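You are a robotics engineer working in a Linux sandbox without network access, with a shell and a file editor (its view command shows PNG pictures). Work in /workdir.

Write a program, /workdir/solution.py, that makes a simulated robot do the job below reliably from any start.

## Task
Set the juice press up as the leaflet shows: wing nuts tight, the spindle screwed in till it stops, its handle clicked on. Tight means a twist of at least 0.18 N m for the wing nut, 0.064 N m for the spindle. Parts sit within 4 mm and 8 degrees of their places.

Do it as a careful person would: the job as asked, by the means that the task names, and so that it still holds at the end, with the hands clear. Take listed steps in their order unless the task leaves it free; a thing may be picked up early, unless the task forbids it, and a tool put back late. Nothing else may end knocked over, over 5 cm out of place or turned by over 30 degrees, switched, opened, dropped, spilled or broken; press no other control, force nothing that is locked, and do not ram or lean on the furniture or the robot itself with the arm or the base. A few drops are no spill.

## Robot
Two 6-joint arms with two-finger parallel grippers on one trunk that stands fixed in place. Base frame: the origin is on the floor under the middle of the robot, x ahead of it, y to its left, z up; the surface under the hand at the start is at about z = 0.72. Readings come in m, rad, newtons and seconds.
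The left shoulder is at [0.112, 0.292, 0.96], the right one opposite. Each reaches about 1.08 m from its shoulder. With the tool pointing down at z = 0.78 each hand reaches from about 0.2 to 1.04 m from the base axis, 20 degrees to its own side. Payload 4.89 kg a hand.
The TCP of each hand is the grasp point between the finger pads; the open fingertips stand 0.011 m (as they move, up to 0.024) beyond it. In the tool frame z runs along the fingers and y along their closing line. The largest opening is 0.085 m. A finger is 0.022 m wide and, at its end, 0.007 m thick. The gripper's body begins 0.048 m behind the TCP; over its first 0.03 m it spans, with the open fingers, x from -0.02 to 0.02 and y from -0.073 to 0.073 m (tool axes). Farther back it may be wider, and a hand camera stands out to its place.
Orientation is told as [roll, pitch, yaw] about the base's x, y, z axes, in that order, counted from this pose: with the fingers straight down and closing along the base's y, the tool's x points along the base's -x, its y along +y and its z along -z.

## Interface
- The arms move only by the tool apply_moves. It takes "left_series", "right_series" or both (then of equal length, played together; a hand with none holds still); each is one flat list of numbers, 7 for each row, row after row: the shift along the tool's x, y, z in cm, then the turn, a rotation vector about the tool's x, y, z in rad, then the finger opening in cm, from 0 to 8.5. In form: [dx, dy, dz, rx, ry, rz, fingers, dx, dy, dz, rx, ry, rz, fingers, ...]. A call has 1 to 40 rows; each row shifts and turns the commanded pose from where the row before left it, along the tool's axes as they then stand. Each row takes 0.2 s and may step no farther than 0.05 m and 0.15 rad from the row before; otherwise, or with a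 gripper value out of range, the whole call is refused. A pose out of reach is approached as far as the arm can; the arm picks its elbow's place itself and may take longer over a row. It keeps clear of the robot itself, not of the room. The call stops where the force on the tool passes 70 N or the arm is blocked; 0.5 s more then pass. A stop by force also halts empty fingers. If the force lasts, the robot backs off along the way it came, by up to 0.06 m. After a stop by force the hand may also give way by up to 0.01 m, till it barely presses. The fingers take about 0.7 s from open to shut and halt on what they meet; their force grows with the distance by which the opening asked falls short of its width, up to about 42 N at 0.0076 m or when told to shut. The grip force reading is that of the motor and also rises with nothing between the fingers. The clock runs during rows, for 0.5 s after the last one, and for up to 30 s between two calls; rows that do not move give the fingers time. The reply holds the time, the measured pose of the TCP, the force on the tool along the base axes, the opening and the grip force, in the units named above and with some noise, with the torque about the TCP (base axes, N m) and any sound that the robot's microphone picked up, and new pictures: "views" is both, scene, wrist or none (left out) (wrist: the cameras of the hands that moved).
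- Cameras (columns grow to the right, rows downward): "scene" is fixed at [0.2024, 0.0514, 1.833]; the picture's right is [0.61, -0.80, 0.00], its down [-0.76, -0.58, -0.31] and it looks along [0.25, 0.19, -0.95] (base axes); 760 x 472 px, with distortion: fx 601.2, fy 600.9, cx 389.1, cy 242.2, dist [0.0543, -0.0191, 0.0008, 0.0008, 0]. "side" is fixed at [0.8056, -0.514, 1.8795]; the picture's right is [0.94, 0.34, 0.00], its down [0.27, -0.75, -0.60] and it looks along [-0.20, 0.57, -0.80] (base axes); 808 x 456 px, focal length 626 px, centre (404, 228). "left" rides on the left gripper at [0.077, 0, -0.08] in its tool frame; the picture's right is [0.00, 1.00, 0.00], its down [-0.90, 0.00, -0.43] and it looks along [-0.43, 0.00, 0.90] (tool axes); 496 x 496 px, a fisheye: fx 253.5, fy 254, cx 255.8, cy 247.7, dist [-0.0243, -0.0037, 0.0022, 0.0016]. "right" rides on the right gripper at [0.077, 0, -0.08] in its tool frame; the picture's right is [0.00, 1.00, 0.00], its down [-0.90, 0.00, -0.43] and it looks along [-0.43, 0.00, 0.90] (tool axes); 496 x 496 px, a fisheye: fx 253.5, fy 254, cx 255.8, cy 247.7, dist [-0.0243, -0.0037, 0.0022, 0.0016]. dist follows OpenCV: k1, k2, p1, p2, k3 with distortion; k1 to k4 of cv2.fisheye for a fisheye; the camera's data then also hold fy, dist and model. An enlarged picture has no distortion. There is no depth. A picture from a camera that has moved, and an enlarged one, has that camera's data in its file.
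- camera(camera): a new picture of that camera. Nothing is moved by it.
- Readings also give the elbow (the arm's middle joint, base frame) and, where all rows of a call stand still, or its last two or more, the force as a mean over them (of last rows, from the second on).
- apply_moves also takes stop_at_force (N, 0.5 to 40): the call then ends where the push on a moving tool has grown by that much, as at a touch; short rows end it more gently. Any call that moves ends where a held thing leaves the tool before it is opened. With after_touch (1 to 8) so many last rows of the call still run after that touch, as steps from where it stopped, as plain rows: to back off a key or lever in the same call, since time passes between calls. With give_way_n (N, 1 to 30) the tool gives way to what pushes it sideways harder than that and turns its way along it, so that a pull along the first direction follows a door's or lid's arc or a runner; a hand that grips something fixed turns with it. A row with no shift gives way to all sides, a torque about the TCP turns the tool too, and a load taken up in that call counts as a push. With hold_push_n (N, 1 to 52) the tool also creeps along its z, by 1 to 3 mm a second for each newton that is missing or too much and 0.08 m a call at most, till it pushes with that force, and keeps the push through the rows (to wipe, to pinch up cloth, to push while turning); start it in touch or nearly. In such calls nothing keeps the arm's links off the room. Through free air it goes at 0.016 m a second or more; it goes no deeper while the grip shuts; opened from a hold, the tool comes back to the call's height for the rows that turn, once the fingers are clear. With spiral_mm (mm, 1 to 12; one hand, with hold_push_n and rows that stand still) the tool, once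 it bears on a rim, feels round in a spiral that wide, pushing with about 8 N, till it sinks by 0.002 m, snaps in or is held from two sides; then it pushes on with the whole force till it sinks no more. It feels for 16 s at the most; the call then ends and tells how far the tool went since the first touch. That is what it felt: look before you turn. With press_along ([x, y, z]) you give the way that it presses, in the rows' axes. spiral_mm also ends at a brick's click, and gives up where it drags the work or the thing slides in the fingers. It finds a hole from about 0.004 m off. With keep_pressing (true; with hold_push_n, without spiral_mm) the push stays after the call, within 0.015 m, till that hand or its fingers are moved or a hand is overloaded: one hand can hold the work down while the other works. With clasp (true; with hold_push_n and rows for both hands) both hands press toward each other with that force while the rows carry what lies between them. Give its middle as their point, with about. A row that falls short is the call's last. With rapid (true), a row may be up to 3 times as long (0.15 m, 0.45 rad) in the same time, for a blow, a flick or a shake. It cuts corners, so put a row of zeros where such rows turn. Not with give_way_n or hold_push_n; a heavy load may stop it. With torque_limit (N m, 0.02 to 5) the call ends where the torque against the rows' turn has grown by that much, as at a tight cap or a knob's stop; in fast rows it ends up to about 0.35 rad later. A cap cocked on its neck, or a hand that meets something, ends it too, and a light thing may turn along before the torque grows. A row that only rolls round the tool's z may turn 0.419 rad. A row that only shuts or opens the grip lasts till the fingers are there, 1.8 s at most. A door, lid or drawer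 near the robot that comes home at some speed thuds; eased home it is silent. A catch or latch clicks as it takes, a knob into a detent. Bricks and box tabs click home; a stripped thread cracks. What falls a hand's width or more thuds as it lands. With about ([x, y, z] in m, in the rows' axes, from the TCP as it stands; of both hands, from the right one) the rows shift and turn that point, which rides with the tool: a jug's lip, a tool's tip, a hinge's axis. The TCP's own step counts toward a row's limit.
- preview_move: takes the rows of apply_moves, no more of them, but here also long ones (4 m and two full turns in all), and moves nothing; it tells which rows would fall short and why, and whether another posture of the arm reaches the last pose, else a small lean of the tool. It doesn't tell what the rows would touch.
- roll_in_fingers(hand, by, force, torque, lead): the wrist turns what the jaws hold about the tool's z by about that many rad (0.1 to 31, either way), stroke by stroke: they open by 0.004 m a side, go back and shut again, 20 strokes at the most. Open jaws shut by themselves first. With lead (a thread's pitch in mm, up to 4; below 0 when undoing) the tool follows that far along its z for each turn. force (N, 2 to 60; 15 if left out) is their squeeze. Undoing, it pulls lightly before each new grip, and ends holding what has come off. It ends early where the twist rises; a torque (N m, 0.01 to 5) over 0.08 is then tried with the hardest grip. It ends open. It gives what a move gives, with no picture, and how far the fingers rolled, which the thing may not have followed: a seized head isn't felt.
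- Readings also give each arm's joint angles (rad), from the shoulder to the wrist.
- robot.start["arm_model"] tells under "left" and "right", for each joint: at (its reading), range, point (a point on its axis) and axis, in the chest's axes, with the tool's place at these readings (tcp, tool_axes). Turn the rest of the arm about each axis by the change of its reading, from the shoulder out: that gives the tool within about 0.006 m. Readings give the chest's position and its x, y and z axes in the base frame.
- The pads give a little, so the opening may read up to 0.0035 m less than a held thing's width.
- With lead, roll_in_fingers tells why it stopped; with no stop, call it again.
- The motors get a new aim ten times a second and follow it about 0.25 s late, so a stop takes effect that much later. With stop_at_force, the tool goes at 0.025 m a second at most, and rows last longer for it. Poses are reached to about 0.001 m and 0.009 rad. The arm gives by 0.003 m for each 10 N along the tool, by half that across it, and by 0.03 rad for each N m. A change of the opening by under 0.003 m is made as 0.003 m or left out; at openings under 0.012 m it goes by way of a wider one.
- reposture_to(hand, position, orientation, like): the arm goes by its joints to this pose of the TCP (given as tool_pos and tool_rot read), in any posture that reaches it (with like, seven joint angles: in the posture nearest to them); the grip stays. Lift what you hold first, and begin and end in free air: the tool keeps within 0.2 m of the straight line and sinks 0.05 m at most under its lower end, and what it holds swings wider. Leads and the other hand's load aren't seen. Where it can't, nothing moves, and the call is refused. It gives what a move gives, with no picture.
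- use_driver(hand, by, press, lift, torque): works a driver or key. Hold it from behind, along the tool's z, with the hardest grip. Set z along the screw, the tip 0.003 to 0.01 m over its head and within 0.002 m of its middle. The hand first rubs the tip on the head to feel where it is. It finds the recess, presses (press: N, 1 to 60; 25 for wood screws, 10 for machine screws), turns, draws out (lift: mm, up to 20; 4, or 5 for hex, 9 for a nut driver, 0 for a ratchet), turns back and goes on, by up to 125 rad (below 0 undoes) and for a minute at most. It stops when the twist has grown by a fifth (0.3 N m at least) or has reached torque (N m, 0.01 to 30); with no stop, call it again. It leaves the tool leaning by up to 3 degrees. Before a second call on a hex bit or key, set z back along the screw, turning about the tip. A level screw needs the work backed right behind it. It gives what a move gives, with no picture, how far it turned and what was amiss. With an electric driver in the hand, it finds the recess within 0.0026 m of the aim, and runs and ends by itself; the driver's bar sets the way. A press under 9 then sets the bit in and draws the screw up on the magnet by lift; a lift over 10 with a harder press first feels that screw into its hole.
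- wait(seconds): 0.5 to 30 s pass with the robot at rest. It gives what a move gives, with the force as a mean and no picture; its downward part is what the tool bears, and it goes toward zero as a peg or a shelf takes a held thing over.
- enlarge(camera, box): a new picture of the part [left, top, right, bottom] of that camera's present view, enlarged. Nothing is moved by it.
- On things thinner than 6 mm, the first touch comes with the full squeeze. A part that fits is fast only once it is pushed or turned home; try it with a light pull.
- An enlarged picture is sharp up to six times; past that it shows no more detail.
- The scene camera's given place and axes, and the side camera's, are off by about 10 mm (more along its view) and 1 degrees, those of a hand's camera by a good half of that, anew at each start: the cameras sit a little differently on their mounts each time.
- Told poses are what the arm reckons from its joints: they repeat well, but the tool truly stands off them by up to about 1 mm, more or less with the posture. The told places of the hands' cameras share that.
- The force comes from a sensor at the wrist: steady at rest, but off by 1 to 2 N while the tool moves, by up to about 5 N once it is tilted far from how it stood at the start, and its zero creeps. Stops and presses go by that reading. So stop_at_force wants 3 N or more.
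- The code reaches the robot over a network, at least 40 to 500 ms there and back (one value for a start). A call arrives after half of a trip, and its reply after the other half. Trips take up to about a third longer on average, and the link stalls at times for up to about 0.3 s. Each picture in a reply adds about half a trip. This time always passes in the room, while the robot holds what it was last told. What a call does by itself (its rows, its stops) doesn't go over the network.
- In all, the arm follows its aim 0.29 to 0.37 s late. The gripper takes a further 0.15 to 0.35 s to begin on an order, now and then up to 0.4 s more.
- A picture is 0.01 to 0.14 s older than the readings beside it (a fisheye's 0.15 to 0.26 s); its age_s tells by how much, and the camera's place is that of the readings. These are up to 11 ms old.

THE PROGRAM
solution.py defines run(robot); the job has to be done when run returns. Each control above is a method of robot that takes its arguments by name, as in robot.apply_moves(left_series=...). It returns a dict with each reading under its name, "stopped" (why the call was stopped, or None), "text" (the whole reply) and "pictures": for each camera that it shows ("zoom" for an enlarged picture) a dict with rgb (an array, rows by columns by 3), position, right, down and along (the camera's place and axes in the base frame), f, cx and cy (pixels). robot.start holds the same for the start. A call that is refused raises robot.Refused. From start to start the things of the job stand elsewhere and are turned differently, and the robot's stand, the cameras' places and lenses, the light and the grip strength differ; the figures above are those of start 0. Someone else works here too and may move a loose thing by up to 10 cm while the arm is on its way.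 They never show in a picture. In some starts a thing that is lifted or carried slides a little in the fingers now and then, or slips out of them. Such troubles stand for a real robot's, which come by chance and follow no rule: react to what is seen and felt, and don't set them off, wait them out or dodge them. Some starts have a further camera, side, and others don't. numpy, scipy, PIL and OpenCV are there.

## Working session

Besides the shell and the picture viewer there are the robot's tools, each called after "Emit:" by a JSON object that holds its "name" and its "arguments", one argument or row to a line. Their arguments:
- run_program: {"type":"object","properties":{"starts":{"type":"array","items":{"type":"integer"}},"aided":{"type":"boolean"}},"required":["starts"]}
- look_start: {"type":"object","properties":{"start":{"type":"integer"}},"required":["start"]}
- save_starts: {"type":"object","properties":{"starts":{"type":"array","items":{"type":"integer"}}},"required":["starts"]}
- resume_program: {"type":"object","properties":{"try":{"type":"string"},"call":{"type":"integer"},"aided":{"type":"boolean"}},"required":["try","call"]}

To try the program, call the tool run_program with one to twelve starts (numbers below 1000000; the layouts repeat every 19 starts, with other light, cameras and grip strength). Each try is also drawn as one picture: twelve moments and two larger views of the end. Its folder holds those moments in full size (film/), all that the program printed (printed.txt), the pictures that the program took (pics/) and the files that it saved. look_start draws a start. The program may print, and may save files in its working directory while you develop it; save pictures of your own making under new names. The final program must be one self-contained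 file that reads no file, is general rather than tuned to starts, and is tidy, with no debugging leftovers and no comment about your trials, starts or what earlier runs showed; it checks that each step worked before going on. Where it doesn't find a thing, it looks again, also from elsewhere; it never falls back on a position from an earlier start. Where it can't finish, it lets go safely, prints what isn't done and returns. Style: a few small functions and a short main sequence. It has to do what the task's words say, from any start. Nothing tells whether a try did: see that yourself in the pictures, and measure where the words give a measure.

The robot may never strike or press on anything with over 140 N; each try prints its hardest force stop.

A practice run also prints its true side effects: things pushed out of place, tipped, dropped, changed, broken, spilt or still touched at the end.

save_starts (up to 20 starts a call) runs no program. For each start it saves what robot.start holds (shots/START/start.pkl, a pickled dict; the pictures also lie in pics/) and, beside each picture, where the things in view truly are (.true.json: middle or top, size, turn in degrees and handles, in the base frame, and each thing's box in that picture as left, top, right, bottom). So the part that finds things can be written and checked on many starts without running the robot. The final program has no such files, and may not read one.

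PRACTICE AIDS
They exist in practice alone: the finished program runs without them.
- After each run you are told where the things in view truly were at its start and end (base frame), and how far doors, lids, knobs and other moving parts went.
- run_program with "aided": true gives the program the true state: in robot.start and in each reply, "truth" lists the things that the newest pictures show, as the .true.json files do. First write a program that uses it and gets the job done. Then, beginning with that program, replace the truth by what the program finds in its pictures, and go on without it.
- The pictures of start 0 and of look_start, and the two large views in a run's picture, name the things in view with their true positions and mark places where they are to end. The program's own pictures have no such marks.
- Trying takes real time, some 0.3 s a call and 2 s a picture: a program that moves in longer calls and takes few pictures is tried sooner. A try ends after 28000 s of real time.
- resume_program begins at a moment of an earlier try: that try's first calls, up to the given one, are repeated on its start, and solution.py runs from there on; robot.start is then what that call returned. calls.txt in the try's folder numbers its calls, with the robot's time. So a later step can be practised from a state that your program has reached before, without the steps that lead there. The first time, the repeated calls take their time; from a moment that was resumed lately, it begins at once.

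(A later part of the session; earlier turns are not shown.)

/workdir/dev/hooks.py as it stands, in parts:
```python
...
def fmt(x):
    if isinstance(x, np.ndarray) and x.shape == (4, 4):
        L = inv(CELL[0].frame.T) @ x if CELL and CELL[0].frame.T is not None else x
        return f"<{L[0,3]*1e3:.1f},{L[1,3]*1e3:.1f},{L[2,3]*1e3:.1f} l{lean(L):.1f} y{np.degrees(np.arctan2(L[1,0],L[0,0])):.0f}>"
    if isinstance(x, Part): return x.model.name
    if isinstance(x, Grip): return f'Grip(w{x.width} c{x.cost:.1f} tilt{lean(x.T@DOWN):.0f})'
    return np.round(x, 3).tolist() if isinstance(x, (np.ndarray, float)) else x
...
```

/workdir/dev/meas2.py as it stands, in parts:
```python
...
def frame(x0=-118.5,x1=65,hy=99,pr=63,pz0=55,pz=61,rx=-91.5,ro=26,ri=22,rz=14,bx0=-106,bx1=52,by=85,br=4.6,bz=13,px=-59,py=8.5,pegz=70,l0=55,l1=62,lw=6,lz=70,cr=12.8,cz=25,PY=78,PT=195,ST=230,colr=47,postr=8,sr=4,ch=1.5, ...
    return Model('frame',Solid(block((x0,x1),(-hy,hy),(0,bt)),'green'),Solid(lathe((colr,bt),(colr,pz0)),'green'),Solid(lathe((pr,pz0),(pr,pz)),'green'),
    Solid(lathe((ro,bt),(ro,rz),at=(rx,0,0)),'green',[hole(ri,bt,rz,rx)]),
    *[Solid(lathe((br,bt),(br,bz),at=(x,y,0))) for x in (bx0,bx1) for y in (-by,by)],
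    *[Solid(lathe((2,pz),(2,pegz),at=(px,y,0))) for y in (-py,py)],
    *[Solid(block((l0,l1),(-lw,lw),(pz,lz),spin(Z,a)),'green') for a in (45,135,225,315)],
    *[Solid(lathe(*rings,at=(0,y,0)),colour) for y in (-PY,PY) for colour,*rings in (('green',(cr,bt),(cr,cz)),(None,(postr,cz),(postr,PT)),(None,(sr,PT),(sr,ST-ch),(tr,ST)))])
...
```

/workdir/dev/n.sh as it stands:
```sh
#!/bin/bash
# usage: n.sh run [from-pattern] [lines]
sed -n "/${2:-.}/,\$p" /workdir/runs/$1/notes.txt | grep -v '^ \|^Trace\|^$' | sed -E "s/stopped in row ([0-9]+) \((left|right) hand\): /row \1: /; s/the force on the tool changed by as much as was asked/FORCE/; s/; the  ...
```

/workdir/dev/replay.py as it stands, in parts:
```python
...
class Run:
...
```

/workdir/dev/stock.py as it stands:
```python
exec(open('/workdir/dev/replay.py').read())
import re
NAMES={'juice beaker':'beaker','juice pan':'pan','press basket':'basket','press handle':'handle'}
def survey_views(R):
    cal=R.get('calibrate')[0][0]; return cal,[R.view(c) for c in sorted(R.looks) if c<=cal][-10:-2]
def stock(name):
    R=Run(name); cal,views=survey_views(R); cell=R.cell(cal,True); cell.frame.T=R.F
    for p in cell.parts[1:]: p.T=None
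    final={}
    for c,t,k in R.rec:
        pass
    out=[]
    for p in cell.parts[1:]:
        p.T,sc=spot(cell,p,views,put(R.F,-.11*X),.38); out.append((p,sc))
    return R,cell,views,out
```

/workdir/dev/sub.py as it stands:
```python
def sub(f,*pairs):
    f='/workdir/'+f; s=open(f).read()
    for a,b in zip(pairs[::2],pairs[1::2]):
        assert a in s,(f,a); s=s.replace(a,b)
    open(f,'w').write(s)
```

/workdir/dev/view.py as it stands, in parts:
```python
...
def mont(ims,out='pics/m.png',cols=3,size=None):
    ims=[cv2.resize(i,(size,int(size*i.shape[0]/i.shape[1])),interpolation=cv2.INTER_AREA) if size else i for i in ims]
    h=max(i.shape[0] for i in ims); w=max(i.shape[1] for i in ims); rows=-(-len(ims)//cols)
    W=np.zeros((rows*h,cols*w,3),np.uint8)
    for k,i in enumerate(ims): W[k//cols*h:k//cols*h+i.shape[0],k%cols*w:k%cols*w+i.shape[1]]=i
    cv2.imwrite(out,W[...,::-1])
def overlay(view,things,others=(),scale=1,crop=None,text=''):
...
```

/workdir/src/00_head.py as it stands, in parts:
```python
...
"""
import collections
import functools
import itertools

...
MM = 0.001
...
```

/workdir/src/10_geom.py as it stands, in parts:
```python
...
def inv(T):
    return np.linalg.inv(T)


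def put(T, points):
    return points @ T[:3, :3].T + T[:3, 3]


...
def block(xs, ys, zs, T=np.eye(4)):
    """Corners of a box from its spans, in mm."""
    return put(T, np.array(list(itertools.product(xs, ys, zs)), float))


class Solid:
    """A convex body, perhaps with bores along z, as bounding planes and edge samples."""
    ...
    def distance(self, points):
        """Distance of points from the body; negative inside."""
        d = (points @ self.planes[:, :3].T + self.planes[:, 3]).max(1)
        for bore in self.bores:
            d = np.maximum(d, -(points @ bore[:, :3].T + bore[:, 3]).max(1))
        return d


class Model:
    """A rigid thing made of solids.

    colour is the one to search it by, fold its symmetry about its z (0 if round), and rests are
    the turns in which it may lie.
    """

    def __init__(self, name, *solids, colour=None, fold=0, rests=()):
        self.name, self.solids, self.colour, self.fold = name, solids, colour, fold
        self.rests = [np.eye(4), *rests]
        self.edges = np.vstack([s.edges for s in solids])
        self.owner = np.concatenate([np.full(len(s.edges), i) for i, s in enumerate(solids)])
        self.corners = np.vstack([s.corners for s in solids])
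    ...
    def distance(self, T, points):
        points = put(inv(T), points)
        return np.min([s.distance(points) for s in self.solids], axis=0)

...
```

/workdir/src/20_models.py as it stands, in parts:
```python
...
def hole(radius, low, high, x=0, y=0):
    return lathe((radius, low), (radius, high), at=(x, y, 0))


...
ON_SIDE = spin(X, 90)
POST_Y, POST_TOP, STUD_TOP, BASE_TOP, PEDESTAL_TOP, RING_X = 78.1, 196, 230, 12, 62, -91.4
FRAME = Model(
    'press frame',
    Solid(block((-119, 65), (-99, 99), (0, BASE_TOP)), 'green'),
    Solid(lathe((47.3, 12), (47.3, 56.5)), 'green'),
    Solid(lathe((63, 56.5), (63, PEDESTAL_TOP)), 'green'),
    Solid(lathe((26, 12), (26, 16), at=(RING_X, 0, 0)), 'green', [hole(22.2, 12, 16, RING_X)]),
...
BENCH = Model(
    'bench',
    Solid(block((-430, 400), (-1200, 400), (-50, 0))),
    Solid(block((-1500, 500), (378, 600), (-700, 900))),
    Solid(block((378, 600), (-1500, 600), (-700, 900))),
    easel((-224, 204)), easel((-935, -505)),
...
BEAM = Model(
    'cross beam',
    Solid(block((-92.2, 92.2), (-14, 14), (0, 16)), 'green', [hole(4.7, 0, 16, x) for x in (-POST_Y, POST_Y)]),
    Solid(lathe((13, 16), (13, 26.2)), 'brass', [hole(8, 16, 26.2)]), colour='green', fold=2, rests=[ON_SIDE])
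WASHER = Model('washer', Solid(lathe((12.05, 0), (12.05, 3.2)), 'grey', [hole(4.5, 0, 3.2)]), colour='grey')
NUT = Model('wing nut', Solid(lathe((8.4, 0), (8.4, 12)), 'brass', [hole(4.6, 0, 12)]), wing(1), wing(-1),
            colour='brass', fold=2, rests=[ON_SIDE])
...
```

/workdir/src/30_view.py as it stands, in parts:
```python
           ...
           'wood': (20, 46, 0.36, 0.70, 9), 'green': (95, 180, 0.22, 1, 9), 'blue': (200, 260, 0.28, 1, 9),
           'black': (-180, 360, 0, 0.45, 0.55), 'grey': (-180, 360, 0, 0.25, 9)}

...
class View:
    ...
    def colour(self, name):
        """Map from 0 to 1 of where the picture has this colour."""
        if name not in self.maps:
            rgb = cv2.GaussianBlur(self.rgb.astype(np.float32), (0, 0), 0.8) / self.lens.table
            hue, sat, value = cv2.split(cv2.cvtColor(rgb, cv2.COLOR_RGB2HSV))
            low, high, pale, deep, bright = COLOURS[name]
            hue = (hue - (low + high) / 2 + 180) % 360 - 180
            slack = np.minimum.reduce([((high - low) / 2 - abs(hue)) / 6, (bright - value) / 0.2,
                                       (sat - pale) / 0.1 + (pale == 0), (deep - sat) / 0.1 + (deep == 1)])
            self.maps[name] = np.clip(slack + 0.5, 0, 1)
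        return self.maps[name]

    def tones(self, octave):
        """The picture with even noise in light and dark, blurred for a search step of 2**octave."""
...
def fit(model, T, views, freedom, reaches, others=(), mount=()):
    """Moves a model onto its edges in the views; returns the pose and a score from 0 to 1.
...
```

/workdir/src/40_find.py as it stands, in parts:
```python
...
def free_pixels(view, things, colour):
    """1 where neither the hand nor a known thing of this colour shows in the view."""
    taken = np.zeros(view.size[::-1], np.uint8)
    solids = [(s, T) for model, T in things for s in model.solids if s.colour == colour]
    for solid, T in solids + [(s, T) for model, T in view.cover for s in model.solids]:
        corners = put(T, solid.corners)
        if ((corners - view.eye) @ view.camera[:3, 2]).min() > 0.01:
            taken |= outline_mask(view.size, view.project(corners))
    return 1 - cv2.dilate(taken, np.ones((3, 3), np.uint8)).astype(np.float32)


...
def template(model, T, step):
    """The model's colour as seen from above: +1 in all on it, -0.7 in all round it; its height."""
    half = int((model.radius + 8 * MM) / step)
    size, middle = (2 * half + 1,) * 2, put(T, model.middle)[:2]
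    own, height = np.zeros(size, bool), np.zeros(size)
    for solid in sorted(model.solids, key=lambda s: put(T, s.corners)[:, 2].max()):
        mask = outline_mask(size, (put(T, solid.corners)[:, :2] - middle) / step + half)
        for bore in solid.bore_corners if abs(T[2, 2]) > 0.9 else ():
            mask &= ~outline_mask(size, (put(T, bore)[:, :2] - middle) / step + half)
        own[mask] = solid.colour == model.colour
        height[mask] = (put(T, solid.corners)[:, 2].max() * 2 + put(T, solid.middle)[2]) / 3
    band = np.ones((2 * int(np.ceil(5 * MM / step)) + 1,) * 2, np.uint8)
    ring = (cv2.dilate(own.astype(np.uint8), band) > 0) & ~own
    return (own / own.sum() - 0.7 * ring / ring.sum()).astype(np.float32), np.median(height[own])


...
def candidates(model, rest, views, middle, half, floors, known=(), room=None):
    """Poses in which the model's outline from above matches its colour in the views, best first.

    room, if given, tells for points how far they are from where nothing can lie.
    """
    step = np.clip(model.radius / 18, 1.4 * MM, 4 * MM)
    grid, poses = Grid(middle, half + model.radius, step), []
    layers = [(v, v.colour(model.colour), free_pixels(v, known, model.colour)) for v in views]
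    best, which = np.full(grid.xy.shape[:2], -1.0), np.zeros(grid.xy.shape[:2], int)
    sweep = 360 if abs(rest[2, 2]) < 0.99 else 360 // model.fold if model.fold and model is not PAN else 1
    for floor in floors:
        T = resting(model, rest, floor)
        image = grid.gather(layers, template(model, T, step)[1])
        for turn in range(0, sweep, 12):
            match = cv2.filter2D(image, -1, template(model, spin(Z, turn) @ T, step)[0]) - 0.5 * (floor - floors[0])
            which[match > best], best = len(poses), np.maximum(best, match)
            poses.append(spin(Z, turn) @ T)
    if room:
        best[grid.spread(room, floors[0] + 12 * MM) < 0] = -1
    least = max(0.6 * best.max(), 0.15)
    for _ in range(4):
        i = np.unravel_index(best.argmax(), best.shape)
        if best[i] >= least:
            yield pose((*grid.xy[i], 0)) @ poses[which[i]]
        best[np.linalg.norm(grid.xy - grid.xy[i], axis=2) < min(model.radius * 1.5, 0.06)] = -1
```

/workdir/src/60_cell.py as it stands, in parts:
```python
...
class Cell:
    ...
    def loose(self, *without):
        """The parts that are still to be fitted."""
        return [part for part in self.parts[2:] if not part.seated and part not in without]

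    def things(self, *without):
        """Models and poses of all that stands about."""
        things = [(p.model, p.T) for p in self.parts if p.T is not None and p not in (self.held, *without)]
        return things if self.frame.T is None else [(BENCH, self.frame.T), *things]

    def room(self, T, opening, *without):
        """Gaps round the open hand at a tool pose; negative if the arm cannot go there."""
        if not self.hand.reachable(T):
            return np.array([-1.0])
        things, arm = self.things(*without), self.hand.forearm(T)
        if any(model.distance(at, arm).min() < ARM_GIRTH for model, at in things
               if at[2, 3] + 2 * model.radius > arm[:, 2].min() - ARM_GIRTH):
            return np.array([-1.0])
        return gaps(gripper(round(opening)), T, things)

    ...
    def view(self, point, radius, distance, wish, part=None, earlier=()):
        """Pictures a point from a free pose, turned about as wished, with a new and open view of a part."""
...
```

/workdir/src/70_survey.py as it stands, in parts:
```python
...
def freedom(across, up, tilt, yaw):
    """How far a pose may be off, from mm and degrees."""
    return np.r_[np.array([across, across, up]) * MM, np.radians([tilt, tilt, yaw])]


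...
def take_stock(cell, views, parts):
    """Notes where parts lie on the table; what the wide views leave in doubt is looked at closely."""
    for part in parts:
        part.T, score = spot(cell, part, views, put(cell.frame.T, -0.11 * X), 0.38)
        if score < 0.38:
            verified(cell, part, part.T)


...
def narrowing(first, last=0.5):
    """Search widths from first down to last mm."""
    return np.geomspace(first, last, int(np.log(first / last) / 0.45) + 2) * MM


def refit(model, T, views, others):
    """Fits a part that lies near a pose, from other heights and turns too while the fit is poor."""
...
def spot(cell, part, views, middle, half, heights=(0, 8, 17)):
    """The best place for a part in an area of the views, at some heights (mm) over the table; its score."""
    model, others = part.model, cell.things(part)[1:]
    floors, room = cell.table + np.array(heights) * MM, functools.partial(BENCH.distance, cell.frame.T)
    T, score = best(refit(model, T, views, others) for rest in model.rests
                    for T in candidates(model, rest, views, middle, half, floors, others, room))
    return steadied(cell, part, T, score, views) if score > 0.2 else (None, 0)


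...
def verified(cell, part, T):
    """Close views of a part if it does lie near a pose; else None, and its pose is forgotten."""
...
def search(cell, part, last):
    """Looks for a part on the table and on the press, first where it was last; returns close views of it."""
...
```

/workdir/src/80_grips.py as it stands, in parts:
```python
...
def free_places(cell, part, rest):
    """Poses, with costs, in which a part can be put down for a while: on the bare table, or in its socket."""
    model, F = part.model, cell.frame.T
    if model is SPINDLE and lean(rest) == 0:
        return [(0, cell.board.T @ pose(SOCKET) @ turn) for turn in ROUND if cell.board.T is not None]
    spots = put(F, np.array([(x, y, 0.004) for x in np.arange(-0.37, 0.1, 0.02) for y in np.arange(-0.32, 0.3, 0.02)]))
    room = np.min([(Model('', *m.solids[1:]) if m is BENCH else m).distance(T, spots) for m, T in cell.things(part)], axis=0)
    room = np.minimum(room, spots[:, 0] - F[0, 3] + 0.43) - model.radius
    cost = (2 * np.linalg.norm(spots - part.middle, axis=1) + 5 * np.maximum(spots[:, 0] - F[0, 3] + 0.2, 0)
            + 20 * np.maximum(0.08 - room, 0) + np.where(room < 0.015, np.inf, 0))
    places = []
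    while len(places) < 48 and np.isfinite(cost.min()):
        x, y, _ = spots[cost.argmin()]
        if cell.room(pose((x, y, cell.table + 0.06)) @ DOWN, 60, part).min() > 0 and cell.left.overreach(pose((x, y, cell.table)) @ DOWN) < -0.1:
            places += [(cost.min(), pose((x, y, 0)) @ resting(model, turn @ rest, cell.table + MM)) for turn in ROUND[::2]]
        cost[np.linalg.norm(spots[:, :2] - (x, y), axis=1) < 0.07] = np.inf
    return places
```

```bash
cd /workdir && export OMP_NUM_THREADS=1 OPENBLAS_NUM_THREADS=1; cat > /tmp/e.py <<'E'
exec(open('/workdir/dev/sub.py').read())
sub('src/30_view.py',"'black': (-180, 360, 0, 0.45, 0.55)","'black': (-180, 360, 0, 0.45, 0.7)",
'''        """Map from 0 to 1 of where the picture has this colour."""
        if name not in self.maps:
''','''        """Map from 0 to 1 of where the picture has this colour or, for None, an edge."""
        if name is None:
            rise = np.sum(np.square(np.gradient(self.tones(0), axis=(0, 1))), axis=(0, 3))
            return rise / (rise + 0.025 ** 2)
        if name not in self.maps:
''')
sub('src/20_models.py',"[hole(4.5, 0, 3.2)]), colour='grey')","[hole(4.5, 0, 3.2)]))")
sub('src/10_geom.py',"""    colour is the one to search it by, fold its symmetry about its z (0 if round), and rests are
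    the turns in which it may lie.""","""    colour is the one to search it by (None: by its edges), fold its symmetry about its z (0 if round),
    and rests are the turns in which it may lie.""")
sub('src/40_find.py',"if s.colour == colour]","if colour and s.colour == colour]",
'''    """The model's colour as seen from above: +1 in all on it, -0.7 in all round it; its height."""''',
'''    """The model's colour or edges as seen from above: +1 in all on them, -0.7 in all round them; its height."""''',
"own, height = np.zeros(size, bool), np.zeros(size)","own, height = np.zeros(size, np.uint8), np.zeros(size)",
"own[mask] = solid.colour == model.colour","own[mask] = model.colour in (solid.colour, None)",
'''    band = np.ones((2 * int(np.ceil(5 * MM / step)) + 1,) * 2, np.uint8)
    ring = (cv2.dilate(own.astype(np.uint8), band) > 0) & ~own
    return (own / own.sum() - 0.7 * ring / ring.sum()).astype(np.float32), np.median(height[own])''',
'''    height = np.median(height[own > 0])
    if model.colour is None:
        own = cv2.morphologyEx(own, cv2.MORPH_GRADIENT, cv2.getStructuringElement(cv2.MORPH_CROSS, (3, 3)))
    ring = cv2.dilate(own, np.ones((2 * int(np.ceil(5 * MM / step)) + 1,) * 2, np.uint8)) - own
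    return (own / own.sum() - 0.7 * ring / ring.sum()).astype(np.float32), height''')
sub('src/60_cell.py','''    def room(self, T, opening, *without):''','''    def bench_room(self, points):
        """How far points over the table are from its front edge and from the fixed things on it."""
        points = put(inv(self.frame.T), points)
        return np.min([points[:, 0] - TABLE_EDGE * MM, *[s.distance(points) for s in BENCH.solids[1:]]], axis=0)

    def room(self, T, opening, *without):''')
sub('src/20_models.py',"Solid(block((-430, 400), (-1200, 400), (-50, 0))),","Solid(block((TABLE_EDGE, 400), (-1200, 400), (-50, 0))),",
"POST_Y, POST_TOP, STUD_TOP, BASE_TOP, PEDESTAL_TOP, RING_X = 78.1, 196, 230, 12, 62, -91.4","POST_Y, POST_TOP, STUD_TOP, BASE_TOP, PEDESTAL_TOP, RING_X, TABLE_EDGE = 78.1, 196, 230, 12, 62, -91.4, -430")
sub('src/70_survey.py',"""    floors, room = cell.table + np.array(heights) * MM, functools.partial(BENCH.distance, cell.frame.T)
""","""    floors = cell.table + np.array(heights) * MM
""","floors, others, room))","floors, others, cell.bench_room))",
"""        if score < 0.38:
            verified(cell, part, part.T)
""","""        if score < 0.38 and part is not cell.board and not verified(cell, part, part.T):
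            with contextlib.suppress(Trouble):
                search(cell, part, None)
""")
sub('src/00_head.py',"import collections\n","import collections\nimport contextlib\n")
sub('src/80_grips.py',"""    room = np.min([(Model('', *m.solids[1:]) if m is BENCH else m).distance(T, spots) for m, T in cell.things(part)], axis=0)
    room = np.minimum(room, spots[:, 0] - F[0, 3] + 0.43) - model.radius
""","""    room = np.min([cell.bench_room(spots), *[m.distance(T, spots) for m, T in cell.things(part)[1:]]], axis=0) - model.radius
""")
sub('src/40_find.py',"floors[0] + 12 * MM) < 0] = -1","floors[0] + 5 * MM) < 5 * MM] = -1")
E
python /tmp/e.py; cat > /tmp/a.py <<'E'
exec(open('/workdir/dev/stock.py').read())
R=Run('021_start20'); cell=R.cell(205); w=cell.loose()[-1]; print(w.model.name)
for col in ('grey',None):
    WASHER.solids[0].colour=col
    for vs,mid,half in (([206,208],[-.13,-.18,0],.15),(range(218,233,2),[-.11,0,0],.38)):
        T,sc=spot(cell,w,[R.view(c) for c in vs],put(R.F,np.array(mid)),half); print(col,R.fmt(T),round(sc,2))
    w.T=T; vs=[R.view(202),R.view(204)]; print('  close',refit(WASHER,T,vs,cell.things(w)[1:])[1],[round(fit(WASHER,T,[v],freedom(1,1,1,1),narrowing(1.5,.7),cell.things(w)[1:])[1],2) for v in vs])
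WASHER.solids[0].colour='grey'
for d in sorted(glob.glob('runs/021_*')):
    R,cell,views,out=stock(d[5:])
    print(d[-2:],' '.join(f'{p.model.name.split()[-1]} {sc:.2f}'+(R.fmt(p.T) if sc<.4 else '') for p,sc in out),flush=True)
E
time python /tmp/a.py
```

```text
washer
grey <-62.7,-127.1,0.2 l0.0 y-0> 0.78
grey <-63.0,-127.1,0.5 l0.0 y-0> 0.8
  close 0.6287988179520797 [np.float64(0.79), np.float64(0.49)]
None <-62.7,-127.1,0.2 l0.0 y-0> 0.79
None <-63.0,-127.1,0.5 l0.0 y-0> 0.81
  close 0.6289679260674184 [np.float64(0.79), np.float64(0.49)]
19 board 0.43 beam 0.61 pan 0.75 basket 0.64 plate 0.68 beaker 0.51 disc 0.72 spindle 0.68 handle 0.67 nut 0.59 nut 0.44 washer 0.88 washer 0.86
20 board 0.48 beam 0.57 pan 0.73 basket 0.62 plate 0.67 beaker 0.50 disc 0.63 spindle 0.68 handle 0.63 nut 0.49 nut 0.41 washer 0.86 washer 0.86
24 board 0.41 beam 0.42 pan 0.68 basket 0.46 plate 0.52 beaker 0.54 disc 0.62 spindle 0.57 handle 0.51 nut 0.43 nut 0.42 washer 0.76 washer 0.70
25 board 0.47 beam 0.56 pan 0.72 basket 0.55 plate 0.56 beaker 0.46 disc 0.58 spindle 0.61 handle 0.54 nut 0.44 nut 0.39<153.2,-254.4,9.5 l89.6 y-4> washer 0.84 washer 0.34<57.7,176.0,6.4 l13.5 y-1>
26 board 0.51 beam 0.60 pan 0.74 basket 0.63 plate 0.66 beaker 0.51 disc 0.72 spindle 0.66 handle 0.68 nut 0.53 nut 0.51 washer 0.88 washer 0.83
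28 board 0.47 beam 0.58 pan 0.75 basket 0.63 plate 0.67 beaker 0.45 disc 0.64 spindle 0.66 handle 0.59 nut 0.50 nut 0.48 washer 0.88 washer 0.85
31 board 0.47 beam 0.62 pan 0.75 basket 0.64 plate 0.67 beaker 0.56 disc 0.70 spindle 0.71 handle 0.64 nut 0.54 nut 0.51 washer 0.88 washer 0.86
32 board 0.40<-44.0,-249.7,0.2 l0.0 y3> beam 0.58 pan 0.72 basket 0.58 plate 0.58 beaker 0.51 disc 0.66 spindle 0.64 handle 0.59 nut 0.53 nut 0.50 washer 0.84 washer 0.84
33 board 0.38<-7.8,-240.4,0.1 l0.0 y-0> beam 0.52 pan 0.67 basket 0.55 plate 0.55 beaker 0.46 disc 0.63 spindle 0.58 handle 0.52 nut 0.58 nut 0.49 washer 0.84 washer 0.81
34 board 0.38<-7.8,-240.3,-0.3 l0.0 y-0> beam 0.54 pan 0.73 basket 0.45 plate 0.66 beaker 0.31<-185.3,282.0,20.0 l34.3 y3> disc 0.67 spindle 0.64 handle 0.55 nut 0.51 nut 0.50 washer 0.83 washer 0.81
35 board 0.47 beam 0.60 pan 0.73 basket 0.64 plate 0.60 beaker 0.46 disc 0.64 spindle 0.63 handle 0.64 nut 0.55 nut 0.31<31.3,-234.2,26.4 l93.6 y129> washer 0.87 washer 0.86
36 board 0.50 beam 0.66 pan 0.74 basket 0.64 plate 0.63 beaker 0.53 disc 0.65 spindle 0.67 handle 0.64 nut 0.53 nut 0.53 washer 0.87 washer 0.84
real	5m34.311s
user	5m27.862s
sys	0m4.444s
```

```bash
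cd /workdir && W=170 dev/n.sh 021_start31 '^.4[01][0-9] ' 26 | tail -22; echo; W=150 dev/n.sh 021_start32 '^.48[0-9] ' 32
```

```text
[413 881s]   find spindle <-40.3,-305.0,8.0 l0.0 y-0> 0.721
[415 884s]   approach Grip(w28 c0.0 tilt0) <-40.4,-305.0,7.9 l0.0 y-1> 0.693 lean 0
[420 894s]   close_on gap 27.3 F [0.6,0.5,0.6] off [0.1,-0.2,0.5]
[422 898s]   hold <-40.7,-305.8,47.0 l0.6 y-1> moved [-0.4,0.2,0.1] [-0.4,-0.4,-0.1] 0.664 gap 27.3 F [0.2,-0.4,-0.8]
[424 905s]    hold <1.7,-0.8,236.9 l0.5 y120> moved [-0.6,-0.2,0.1] [0.4,-0.3,-0.0] 0.567 gap 27.3 F [-0.1,0.1,-0.2]
[424 905s]   carry <-0.1,-1.0,171.5 l0.0 y120> 0.56 lean 0
[426 912s]      ! {stop_at_force: 8} row 23: FORCE[] F [2.7,-0.4,0.9] M [0.02,0.06,-0.01]
[427 918s]      ! {hold_push_n: 8,spiral_mm: 4} row 3: it sank and bears again,or is held from two sides[] F [-0.2,-0.2,1.1] M [0.03,0.12,-0.01]
[428 919s]      ! {stop_at_force: 8} row 4: FORCE[] F [0.3,-0.4,0.9] M [0.05,0.11,-0.01]
[428 919s]    lower TROUBLE the spindle did not go down into its place
[429 921s]    ! {stop_at_force: 15} row 3: FORCE[] F [0.1,-0.4,0.6] M [0.1,0.09,-0.02]
[430 921s]  hold <2.1,-1.0,174.9 l2.2 y120> moved [0.0,0.3,0.3] [-0.3,-2.6,-0.2] 0.594 gap 26.7 F [0.1,-0.4,0.6]
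[430 921s]    carry TROUBLE there is no free way for the arm
[431 923s]    ! {stop_at_force: 15} row 3: FORCE[] F [-0.5,-0.2,-1.0] M [-0.03,0.04,-0.01]
[432 923s]  hold <2.8,-1.0,174.7 l2.5 y120> moved [-0.3,0.1,0.3] [0.1,-0.5,-0.2] 0.614 gap 26.7 F [-0.5,-0.2,-1.0]
[432 923s]    carry TROUBLE there is no free way for the arm
[434 926s]  hold <1.3,-0.7,214.2 l1.3 y121> moved [0.5,0.2,0.5] [-0.0,1.3,-0.3] 0.551 gap 26.7 F [0.3,-0.6,-1.1]
[436 928s]    hold <-0.0,-1.0,236.5 l0.0 y120> moved [0.1,-0.3,0.4] [0.3,-0.1,-0.1] 0.427 gap 26.7 F [0.8,0.2,-1.3]
[436 928s]   carry <-0.2,-1.0,171.5 l0.0 y120> 0.555 lean 2
[438 936s]      ! {stop_at_force: 8} row 25: FORCE[] F [0.1,-0.7,1.0] M [0.07,0.11,-0.02]
[438 936s]   lower <-0.8,-1.2,174.3 l0.1 y120> gap 26.7 F [0.1,-0.7,1.0]
[440 942s]   release gap 35.1 F [0.2,-0.5,0.0]

[480 1290s]     ! {hold_push_n: 4,torque_limit: 0.18} row 2: the torque grew by the amount asked[] F [0.3,0.9,2.9] M [-0.01,-0.01,-0.03]
[496 1317s]   tighten False 0.38 0.02 0.23
[498 1319s]   follow <0.0,-78.1,212.1 l0.0 y167> 0.796
[501 1326s]   regrip <-0.0,-77.8,253.2 l179.9 y167> 0.22 gap 4.0 F [-0.6,1.2,3.2] tw -0.01 0.03
[502 1331s]     ! {hold_push_n: 4,torque_limit: 0.18} None [] F [0.4,2.2,5.0] M [0.12,-0.15,0.04]
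[504 1334s]   follow <0.0,-78.1,211.4 l0.0 y15> 0.639
[507 1342s]   regrip <0.2,-77.9,251.1 l179.9 y-164> -0.28 gap 7.1 F [0.0,0.5,0.1] tw -0.01 0.01
[508 1344s]     ! {hold_push_n: 4,torque_limit: 0.18} row 2: the torque grew by the amount asked[] F [-0.6,0.2,4.0] M [-0.01,-0.06,-0.04]
[524 1371s]   tighten False 0.35 0.04 0.24
[526 1373s]   follow <0.0,-78.1,211.4 l0.0 y-14> 0.797
[529 1380s]   regrip <0.1,-77.5,251.1 l179.8 y167> 0.23 gap 7.1 F [0.0,1.1,1.5] tw 0.0 0.07
[530 1381s]     ! {hold_push_n: 4,torque_limit: 0.18} row 3: the torque grew by the amount asked[] F [-0.5,0.9,4.5] M [-0.09,0.04,-0.03]
[546 1409s]   tighten False 0.36 0.2 0.81
[548 1411s]   follow <0.0,-78.1,211.1 l0.0 y-45> 0.782
[551 1419s]   regrip <0.3,-77.6,250.7 l179.8 y-45> -2.36 gap 7.1 F [2.0,1.9,0.6] tw 0.0 0.08
[552 1421s]     ! {hold_push_n: 4,torque_limit: 0.18} row 3: the torque grew by the amount asked[] F [-1.2,1.0,3.7] M [-0.02,-0.06,-0.39]
[559 1431s]   tighten True 0.36 0.33 -2.09
[561 1434s]   follow <0.0,-78.1,211.5 l0.0 y-59> 0.731
[563 1438s]   confirm wing nut <0.5,-78.7,211.9 l0.4 y-60> 0.784
[563 1438s] do DONE wing nut cpu 186s
[567 1446s]   find spindle <-72.9,-316.9,7.8 l0.0 y1> 0.716
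[569 1449s]   approach Grip(w28 c0.0 tilt0) <-73.0,-317.0,7.5 l0.0 y0> 0.702 lean 0
[574 1461s]   close_on gap 27.9 F [0.0,-0.3,-0.5] off [0.2,0.1,-0.4]
[576 1465s]   hold <-73.6,-316.2,47.7 l1.0 y0> moved [0.1,0.1,0.1] [-0.1,-1.0,-0.1] 0.716 gap 27.9 F [-0.1,0.1,-1.5]
[578 1472s]    hold <0.4,-0.7,235.7 l0.7 y-105> moved [0.9,-0.3,0.2] [-0.6,-0.1,-0.2] 0.533 gap 27.9 F [-0.2,0.0,-1.2]
[578 1472s]   carry <-1.8,0.1,171.5 l0.0 y-105> 0.496 lean 1
[580 1481s]      ! {stop_at_force: 8} row 26: FORCE[] F [0.6,1.2,-0.3] M [-0.03,-0.02,0.01]
[580 1481s]   lower <-2.2,0.6,171.4 l0.2 y-105> gap 27.5 F [0.6,1.2,-0.3]
[582 1487s]   release gap 35.7 F [-0.5,-0.2,-0.8]
[583 1487s]   confirm spindle <-0.9,0.4,172.0 l0.5 y-105> 0.736
[586 1500s]   regrip <0.8,0.5,282.3 l179.9 y-15> -2.77 gap 27.3 F [0.9,4.6,0.1] tw -0.01 -0.03
[587 1511s]     ! {hold_push_n: 4,torque_limit: 0.1} None [] F [-0.3,5.9,5.6] M [-0.03,-0.04,0.01]
```

```bash
cd /workdir && for s in 25 28 35; do W=150 dev/n.sh 021_start$s 'DONE beaker' 14 | tail -13 | head -11; echo; done;  W=150 dev/n.sh 021_start20 'DONE drain' 12
```

```text
[46 106s]   find pan <58.7,176.4,0.3 l0.0 y-4> 0.495
[48 114s]   approach Grip(w4 c0.0 tilt0) <58.0,176.0,1.0 l0.0 y-4> 0.541 lean 0
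[53 127s]   close_on gap 4.0 F [0.0,-0.5,1.0] off [0.2,-0.3,-0.1]
[55 130s]   hold <59.0,173.9,20.8 l1.0 y-2> moved [-2.1,0.2,0.2] [-1.0,-0.5,-2.0] 0.617 gap 4.0 F [-0.5,-0.1,-0.9]
[58 138s]   release gap 11.9 F [-0.6,-0.3,0.7]
[58 138s]   fit_on TROUBLE the pan slid in the fingers
[64 147s]   find pan <59.9,174.8,0.2 l0.0 y-2> 0.63
[66 152s]   approach Grip(w4 c0.0 tilt0) <59.6,174.7,0.6 l0.0 y-2> 0.567 lean 0
[71 165s]   close_on gap 3.6 F [0.0,-0.1,0.6] off [-0.4,0.8,-0.5]
[73 168s]   hold <60.2,173.9,20.6 l0.9 y-2> moved [0.4,0.0,0.1] [-0.8,-0.2,0.4] 0.585 gap 3.6 F [-0.2,0.3,-1.1]
[75 173s]    hold <0.1,0.1,85.1 l0.2 y0> moved [-0.1,-0.1,-0.0] [-0.3,-0.1,-0.1] 0.585 gap 3.6 F [-0.1,-0.1,-0.4]

[46 114s]   find pan <29.8,246.5,0.4 l0.0 y145> 0.59
[48 119s]   approach Grip(w4 c0.0 tilt12) <30.1,246.8,0.5 l0.0 y144> 0.55 lean 12
[53 130s]   close_on gap 4.2 F [0.4,0.6,1.2] off [-0.3,0.3,0.0]
[55 133s]   hold <30.2,249.9,20.3 l0.2 y146> moved [-2.8,1.0,0.6] [-0.6,0.1,-2.0] 0.646 gap 4.2 F [0.4,1.3,-1.7]
[58 142s]   release gap 12.2 F [-0.3,0.8,-0.7]
[58 142s]   fit_on TROUBLE the pan slid in the fingers
[64 152s]   find pan <29.8,250.3,0.1 l0.0 y146> 0.619
[66 158s]   approach Grip(w4 c0.5 tilt12) <29.3,250.0,0.9 l0.0 y146> 0.563 lean 12
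[71 169s]   close_on gap 4.2 F [0.8,0.9,2.5] off [0.2,0.1,0.5]
[73 172s]   hold <29.6,251.0,20.8 l0.0 y146> moved [-1.0,-0.7,0.2] [0.1,-0.0,0.7] 0.643 gap 4.2 F [-0.2,0.4,-1.2]
[75 181s]    hold <-0.8,0.3,84.6 l0.9 y-0> moved [1.2,0.3,-0.2] [0.7,0.2,0.2] 0.646 gap 4.2 F [0.1,1.3,-0.8]

[58 135s]   find pan <46.9,179.8,0.5 l0.0 y6> 0.633
[64 151s]    find pan <-19.1,163.5,0.2 l0.0 y-5> 0.627
[68 167s]   approach Grip(w4 c0.0 tilt0) <-19.3,163.8,0.6 l0.0 y5> 0.542 lean 0 cpu 16s
[73 181s]   close_on gap 3.6 F [0.4,0.1,-0.1] off [0.0,-0.3,-0.5]
[75 184s]   hold <-18.5,164.3,20.5 l0.5 y6> moved [-0.5,-1.0,0.2] [0.5,-0.2,-1.4] 0.678 gap 3.6 F [0.5,0.0,-2.2]
[76 186s]      ! {} row 5: the held thing left the tool[] F [0.0,0.4,-0.2] M [-0.07,0.01,-0.02]
[76 186s]    carry TROUBLE the arm did not arrive: row 5: the held thing left the tool
[84 200s]   find pan <-4.5,163.4,0.2 l0.0 y6> 0.618
[86 206s]   approach Grip(w4 c0.5 tilt12) <-4.1,163.3,0.4 l0.0 y6> 0.619 lean 12
[91 218s]   close_on gap 3.9 F [0.4,0.3,0.1] off [0.5,-0.1,0.0]
[93 220s]   hold <-3.2,163.6,21.2 l0.3 y7> moved [-0.7,-1.0,-0.2] [0.2,0.2,-0.4] 0.663 gap 3.9 F [0.8,0.5,-1.9]

[82 238s] do DONE drain disc
[86 246s]   find basket <-230.0,32.0,-0.0 l0.0 y0> 0.688
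[88 250s]   approach Grip(w4 c0.0 tilt0) <-230.2,32.1,0.3 l0.0 y0> 0.603 lean 0
[93 264s]   close_on gap 4.0 F [0.9,1.0,1.0] off [-0.2,0.1,-0.3]
[95 267s]   hold <-227.4,36.6,16.8 l1.8 y-0> moved [-3.6,1.6,3.1] [-1.4,-1.2,0.8] 0.585 gap 4.0 F [0.3,-0.2,-3.2]
[98 278s]   release gap 11.9 F [0.8,0.7,0.2]
[98 278s]   fit_on TROUBLE the basket slid in the fingers
[104 289s]   find basket <-227.4,31.2,0.2 l0.0 y-1> 0.676
[106 293s]   approach Grip(w4 c0.0 tilt0) <-227.6,31.2,0.7 l0.0 y-2> 0.625 lean 0
[111 306s]   close_on gap 4.3 F [0.4,0.6,1.1] off [0.3,-0.1,-0.0]
[113 310s]   hold <-223.6,32.6,19.9 l2.6 y-2> moved [-1.9,-1.5,0.2] [1.0,-2.2,-0.1] 0.527 gap 4.3 F [-0.3,0.1,-3.6]
[115 317s]    hold <-2.8,1.8,99.3 l2.4 y-105> moved [1.4,-0.8,0.1] [-0.1,2.4,-0.1] 0.732 gap 4.3 F [0.2,0.5,-2.7]
```

```bash
cd /workdir && W=110 dev/n.sh 021_start32 . 700 | grep "calibrate\|follow\|confirm\|regrip\|tighten" | sed -n '1,12p;30,75p' | cut -c1-110
```

```text
[22 41s]  calibrate left [0.724,0.361,0.72] 0.549 [-5.86,1.444,-5.462]
[42 114s]   confirm beaker <-91.9,-1.1,11.8 l0.4 y-60> 0.661
[62 174s]   confirm pan <0.3,-1.9,61.4 l0.4 y-0> 0.736
[82 226s]   confirm drain disc <-0.3,-0.3,65.4 l0.3 y-135> 0.678
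[102 272s]   confirm basket <0.1,0.4,70.8 l0.2 y90> 0.882
[122 322s]   confirm pressing plate <-0.6,1.1,127.8 l0.3 y-45> 0.719
[142 374s]   confirm cross beam <0.7,-1.2,194.3 l0.2 y90> 0.652
[164 424s]   confirm washer <-2.2,77.2,211.5 l0.2 y-90> 0.786
[184 470s]   confirm washer <-1.5,-78.8,211.3 l0.3 y-75> 0.738
[229 605s]   confirm wing nut <-0.5,78.9,224.0 l0.3 y-149> 0.639
[232 617s]   regrip <0.4,78.0,262.9 l179.8 y-149> -0.3 gap 4.0 F [0.0,-0.5,0.2] tw 0.01 0.01
[235 626s]   follow <0.0,78.1,223.3 l0.0 y28> 0.245
[289 770s]   follow <0.0,78.1,212.1 l0.0 y-151> 0.651
[292 778s]   regrip <-0.2,77.9,253.1 l179.9 y-151> -0.27 gap 4.0 F [-1.5,0.7,5.0] tw 0.01 -0.01
[295 788s]   follow <0.0,78.1,211.4 l0.0 y29> 0.603
[298 796s]   regrip <-0.2,77.9,251.6 l179.8 y-151> -0.27 gap 6.7 F [0.4,-0.2,2.4] tw 0.01 0.02
[301 804s]   follow <0.0,78.1,211.0 l0.0 y-151> 0.604
[304 812s]   regrip <0.0,78.0,250.9 l179.9 y-151> -0.27 gap 7.6 F [-0.7,1.4,2.4] tw -0.02 -0.01
[319 835s]   tighten True 0.34 0.32 0.22
[321 837s]   follow <0.0,78.1,211.6 l0.0 y-178> 0.727
[327 849s]   confirm wing nut <-0.6,77.5,213.1 l0.7 y-178> 0.754
[416 1108s]   confirm wing nut <-0.6,-79.7,222.1 l0.5 y-30> 0.538
[419 1120s]   regrip <0.5,-77.8,261.0 l179.9 y-30> -2.63 gap 4.0 F [0.9,2.6,-0.4] tw 0.01 0.01
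[422 1130s]   follow <0.0,-78.1,217.8 l0.0 y16> 0.582
[425 1139s]   regrip <-0.6,-78.3,257.1 l179.6 y-164> -0.28 gap 4.0 F [-2.9,1.9,-0.3] tw 0.01 0.01
[428 1147s]   follow <0.0,-78.1,216.4 l0.0 y-165> 0.582
[431 1156s]   regrip <-0.1,-78.0,256.3 l179.9 y-165> -0.27 gap 4.0 F [-1.1,-0.6,0.7] tw 0.0 -0.01
[434 1163s]   follow <0.0,-78.1,216.0 l0.0 y15> 0.583
[437 1171s]   regrip <-0.1,-77.9,255.8 l179.9 y-164> -0.28 gap 4.0 F [0.3,-0.5,1.1] tw 0.0 0.01
[440 1180s]   follow <0.0,-78.1,215.3 l0.0 y-165> 0.58
[443 1188s]   regrip <0.1,-78.0,255.5 l180.0 y-165> -0.27 gap 4.0 F [-1.5,1.2,2.6] tw 0.01 0.05
[446 1196s]   follow <0.0,-78.1,214.7 l0.0 y15> 0.573
[449 1204s]   regrip <-0.4,-78.2,255.1 l179.9 y-165> -0.27 gap 4.0 F [-0.8,1.2,2.0] tw 0.0 -0.01
[452 1212s]   follow <0.0,-78.1,214.0 l0.0 y-165> 0.638
[455 1220s]   regrip <-0.2,-78.1,253.9 l179.8 y-164> -0.28 gap 4.0 F [-0.6,0.5,1.7] tw 0.0 0.03
[458 1228s]   follow <0.0,-78.1,213.5 l0.0 y15> 0.63
[461 1236s]   regrip <-0.1,-77.7,253.5 l180.0 y-165> -0.27 gap 4.0 F [-0.4,0.9,2.9] tw -0.01 0.04
[464 1244s]   follow <0.0,-78.1,212.8 l0.0 y-165> 0.656
[467 1253s]   regrip <-0.1,-78.2,253.2 l179.8 y-165> -0.27 gap 4.0 F [-0.7,0.9,2.6] tw -0.01 0.02
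[470 1261s]   follow <0.0,-78.1,212.3 l0.0 y15> 0.664
[473 1269s]   regrip <-0.0,-78.0,253.0 l179.8 y-165> -0.27 gap 4.0 F [-0.5,0.2,3.4] tw 0.01 -0.01
[476 1280s]   follow <0.0,-78.1,211.7 l0.0 y-165> 0.674
[479 1288s]   regrip <-0.1,-78.2,251.6 l179.7 y-165> -0.27 gap 6.7 F [-0.6,0.3,2.7] tw 0.02 -0.03
[496 1317s]   tighten False 0.38 0.02 0.23
[498 1319s]   follow <0.0,-78.1,212.1 l0.0 y167> 0.796
[501 1326s]   regrip <-0.0,-77.8,253.2 l179.9 y167> 0.22 gap 4.0 F [-0.6,1.2,3.2] tw -0.01 0.03
[504 1334s]   follow <0.0,-78.1,211.4 l0.0 y15> 0.639
[507 1342s]   regrip <0.2,-77.9,251.1 l179.9 y-164> -0.28 gap 7.1 F [0.0,0.5,0.1] tw -0.01 0.01
[524 1371s]   tighten False 0.35 0.04 0.24
[526 1373s]   follow <0.0,-78.1,211.4 l0.0 y-14> 0.797
[529 1380s]   regrip <0.1,-77.5,251.1 l179.8 y167> 0.23 gap 7.1 F [0.0,1.1,1.5] tw 0.0 0.07
[546 1409s]   tighten False 0.36 0.2 0.81
[548 1411s]   follow <0.0,-78.1,211.1 l0.0 y-45> 0.782
[551 1419s]   regrip <0.3,-77.6,250.7 l179.8 y-45> -2.36 gap 7.1 F [2.0,1.9,0.6] tw 0.0 0.08
[559 1431s]   tighten True 0.36 0.33 -2.09
[561 1434s]   follow <0.0,-78.1,211.5 l0.0 y-59> 0.731
[563 1438s]   confirm wing nut <0.5,-78.7,211.9 l0.4 y-60> 0.784
[583 1487s]   confirm spindle <-0.9,0.4,172.0 l0.5 y-105> 0.736
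```

```bash
cd /workdir && export OMP_NUM_THREADS=1 OPENBLAS_NUM_THREADS=1; cat > /tmp/a.py <<'E'
exec(open('/workdir/dev/replay.py').read())
ims=[]
for s,cs in ((32,(235,321,561)),(25,(308,390))):
  R=Run(f'021_start{s}')
  for c in cs:
    v=R.view(c); cl=R.cell(c,True); p=min([p for p in cl.parts if p.model is NUT and p.T is not None and p.T[2,3]>.9],key=lambda p:np.linalg.norm(p.middle-R.looks[c]['point']))
    oth=cl.things(p)[1:]
    T,sc=fit(NUT,p.T,[v],freedom(3,3,1,8),narrowing(2.5),oth); print(s,c,R.fmt(p.T),'free',R.fmt(T),round(sc,2),'dist',np.linalg.norm(v.eye-p.middle).round(3))
    ims.append(overlay(v,[(NUT,p.T)]+[(m,T) for m,T in oth if m in(WASHER,BEAM,FRAME)],cl.things()[1:]+v.cover,1.0,text=f'{s} {c}'))
mont(ims,cols=3,size=430)
E
python /tmp/a.py
```

```text
32 235 <0.0,78.1,223.3 l0.0 y28> free <2.2,79.1,221.1 l0.5 y29> 0.61 dist 0.135
32 321 <0.0,78.1,211.6 l0.0 y-178> free <-2.2,78.2,214.2 l0.4 y-178> 0.75 dist 0.137
32 561 <0.0,-78.1,211.5 l0.0 y-59> free <1.0,-79.5,213.3 l0.3 y-60> 0.75 dist 0.137
25 308 <0.0,78.1,221.7 l0.0 y15> free <0.2,78.3,222.1 l0.1 y15> 0.61 dist 0.13
25 390 <0.0,78.1,214.6 l0.0 y167> free <-0.2,78.2,214.9 l0.5 y167> 0.69 dist 0.132
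```

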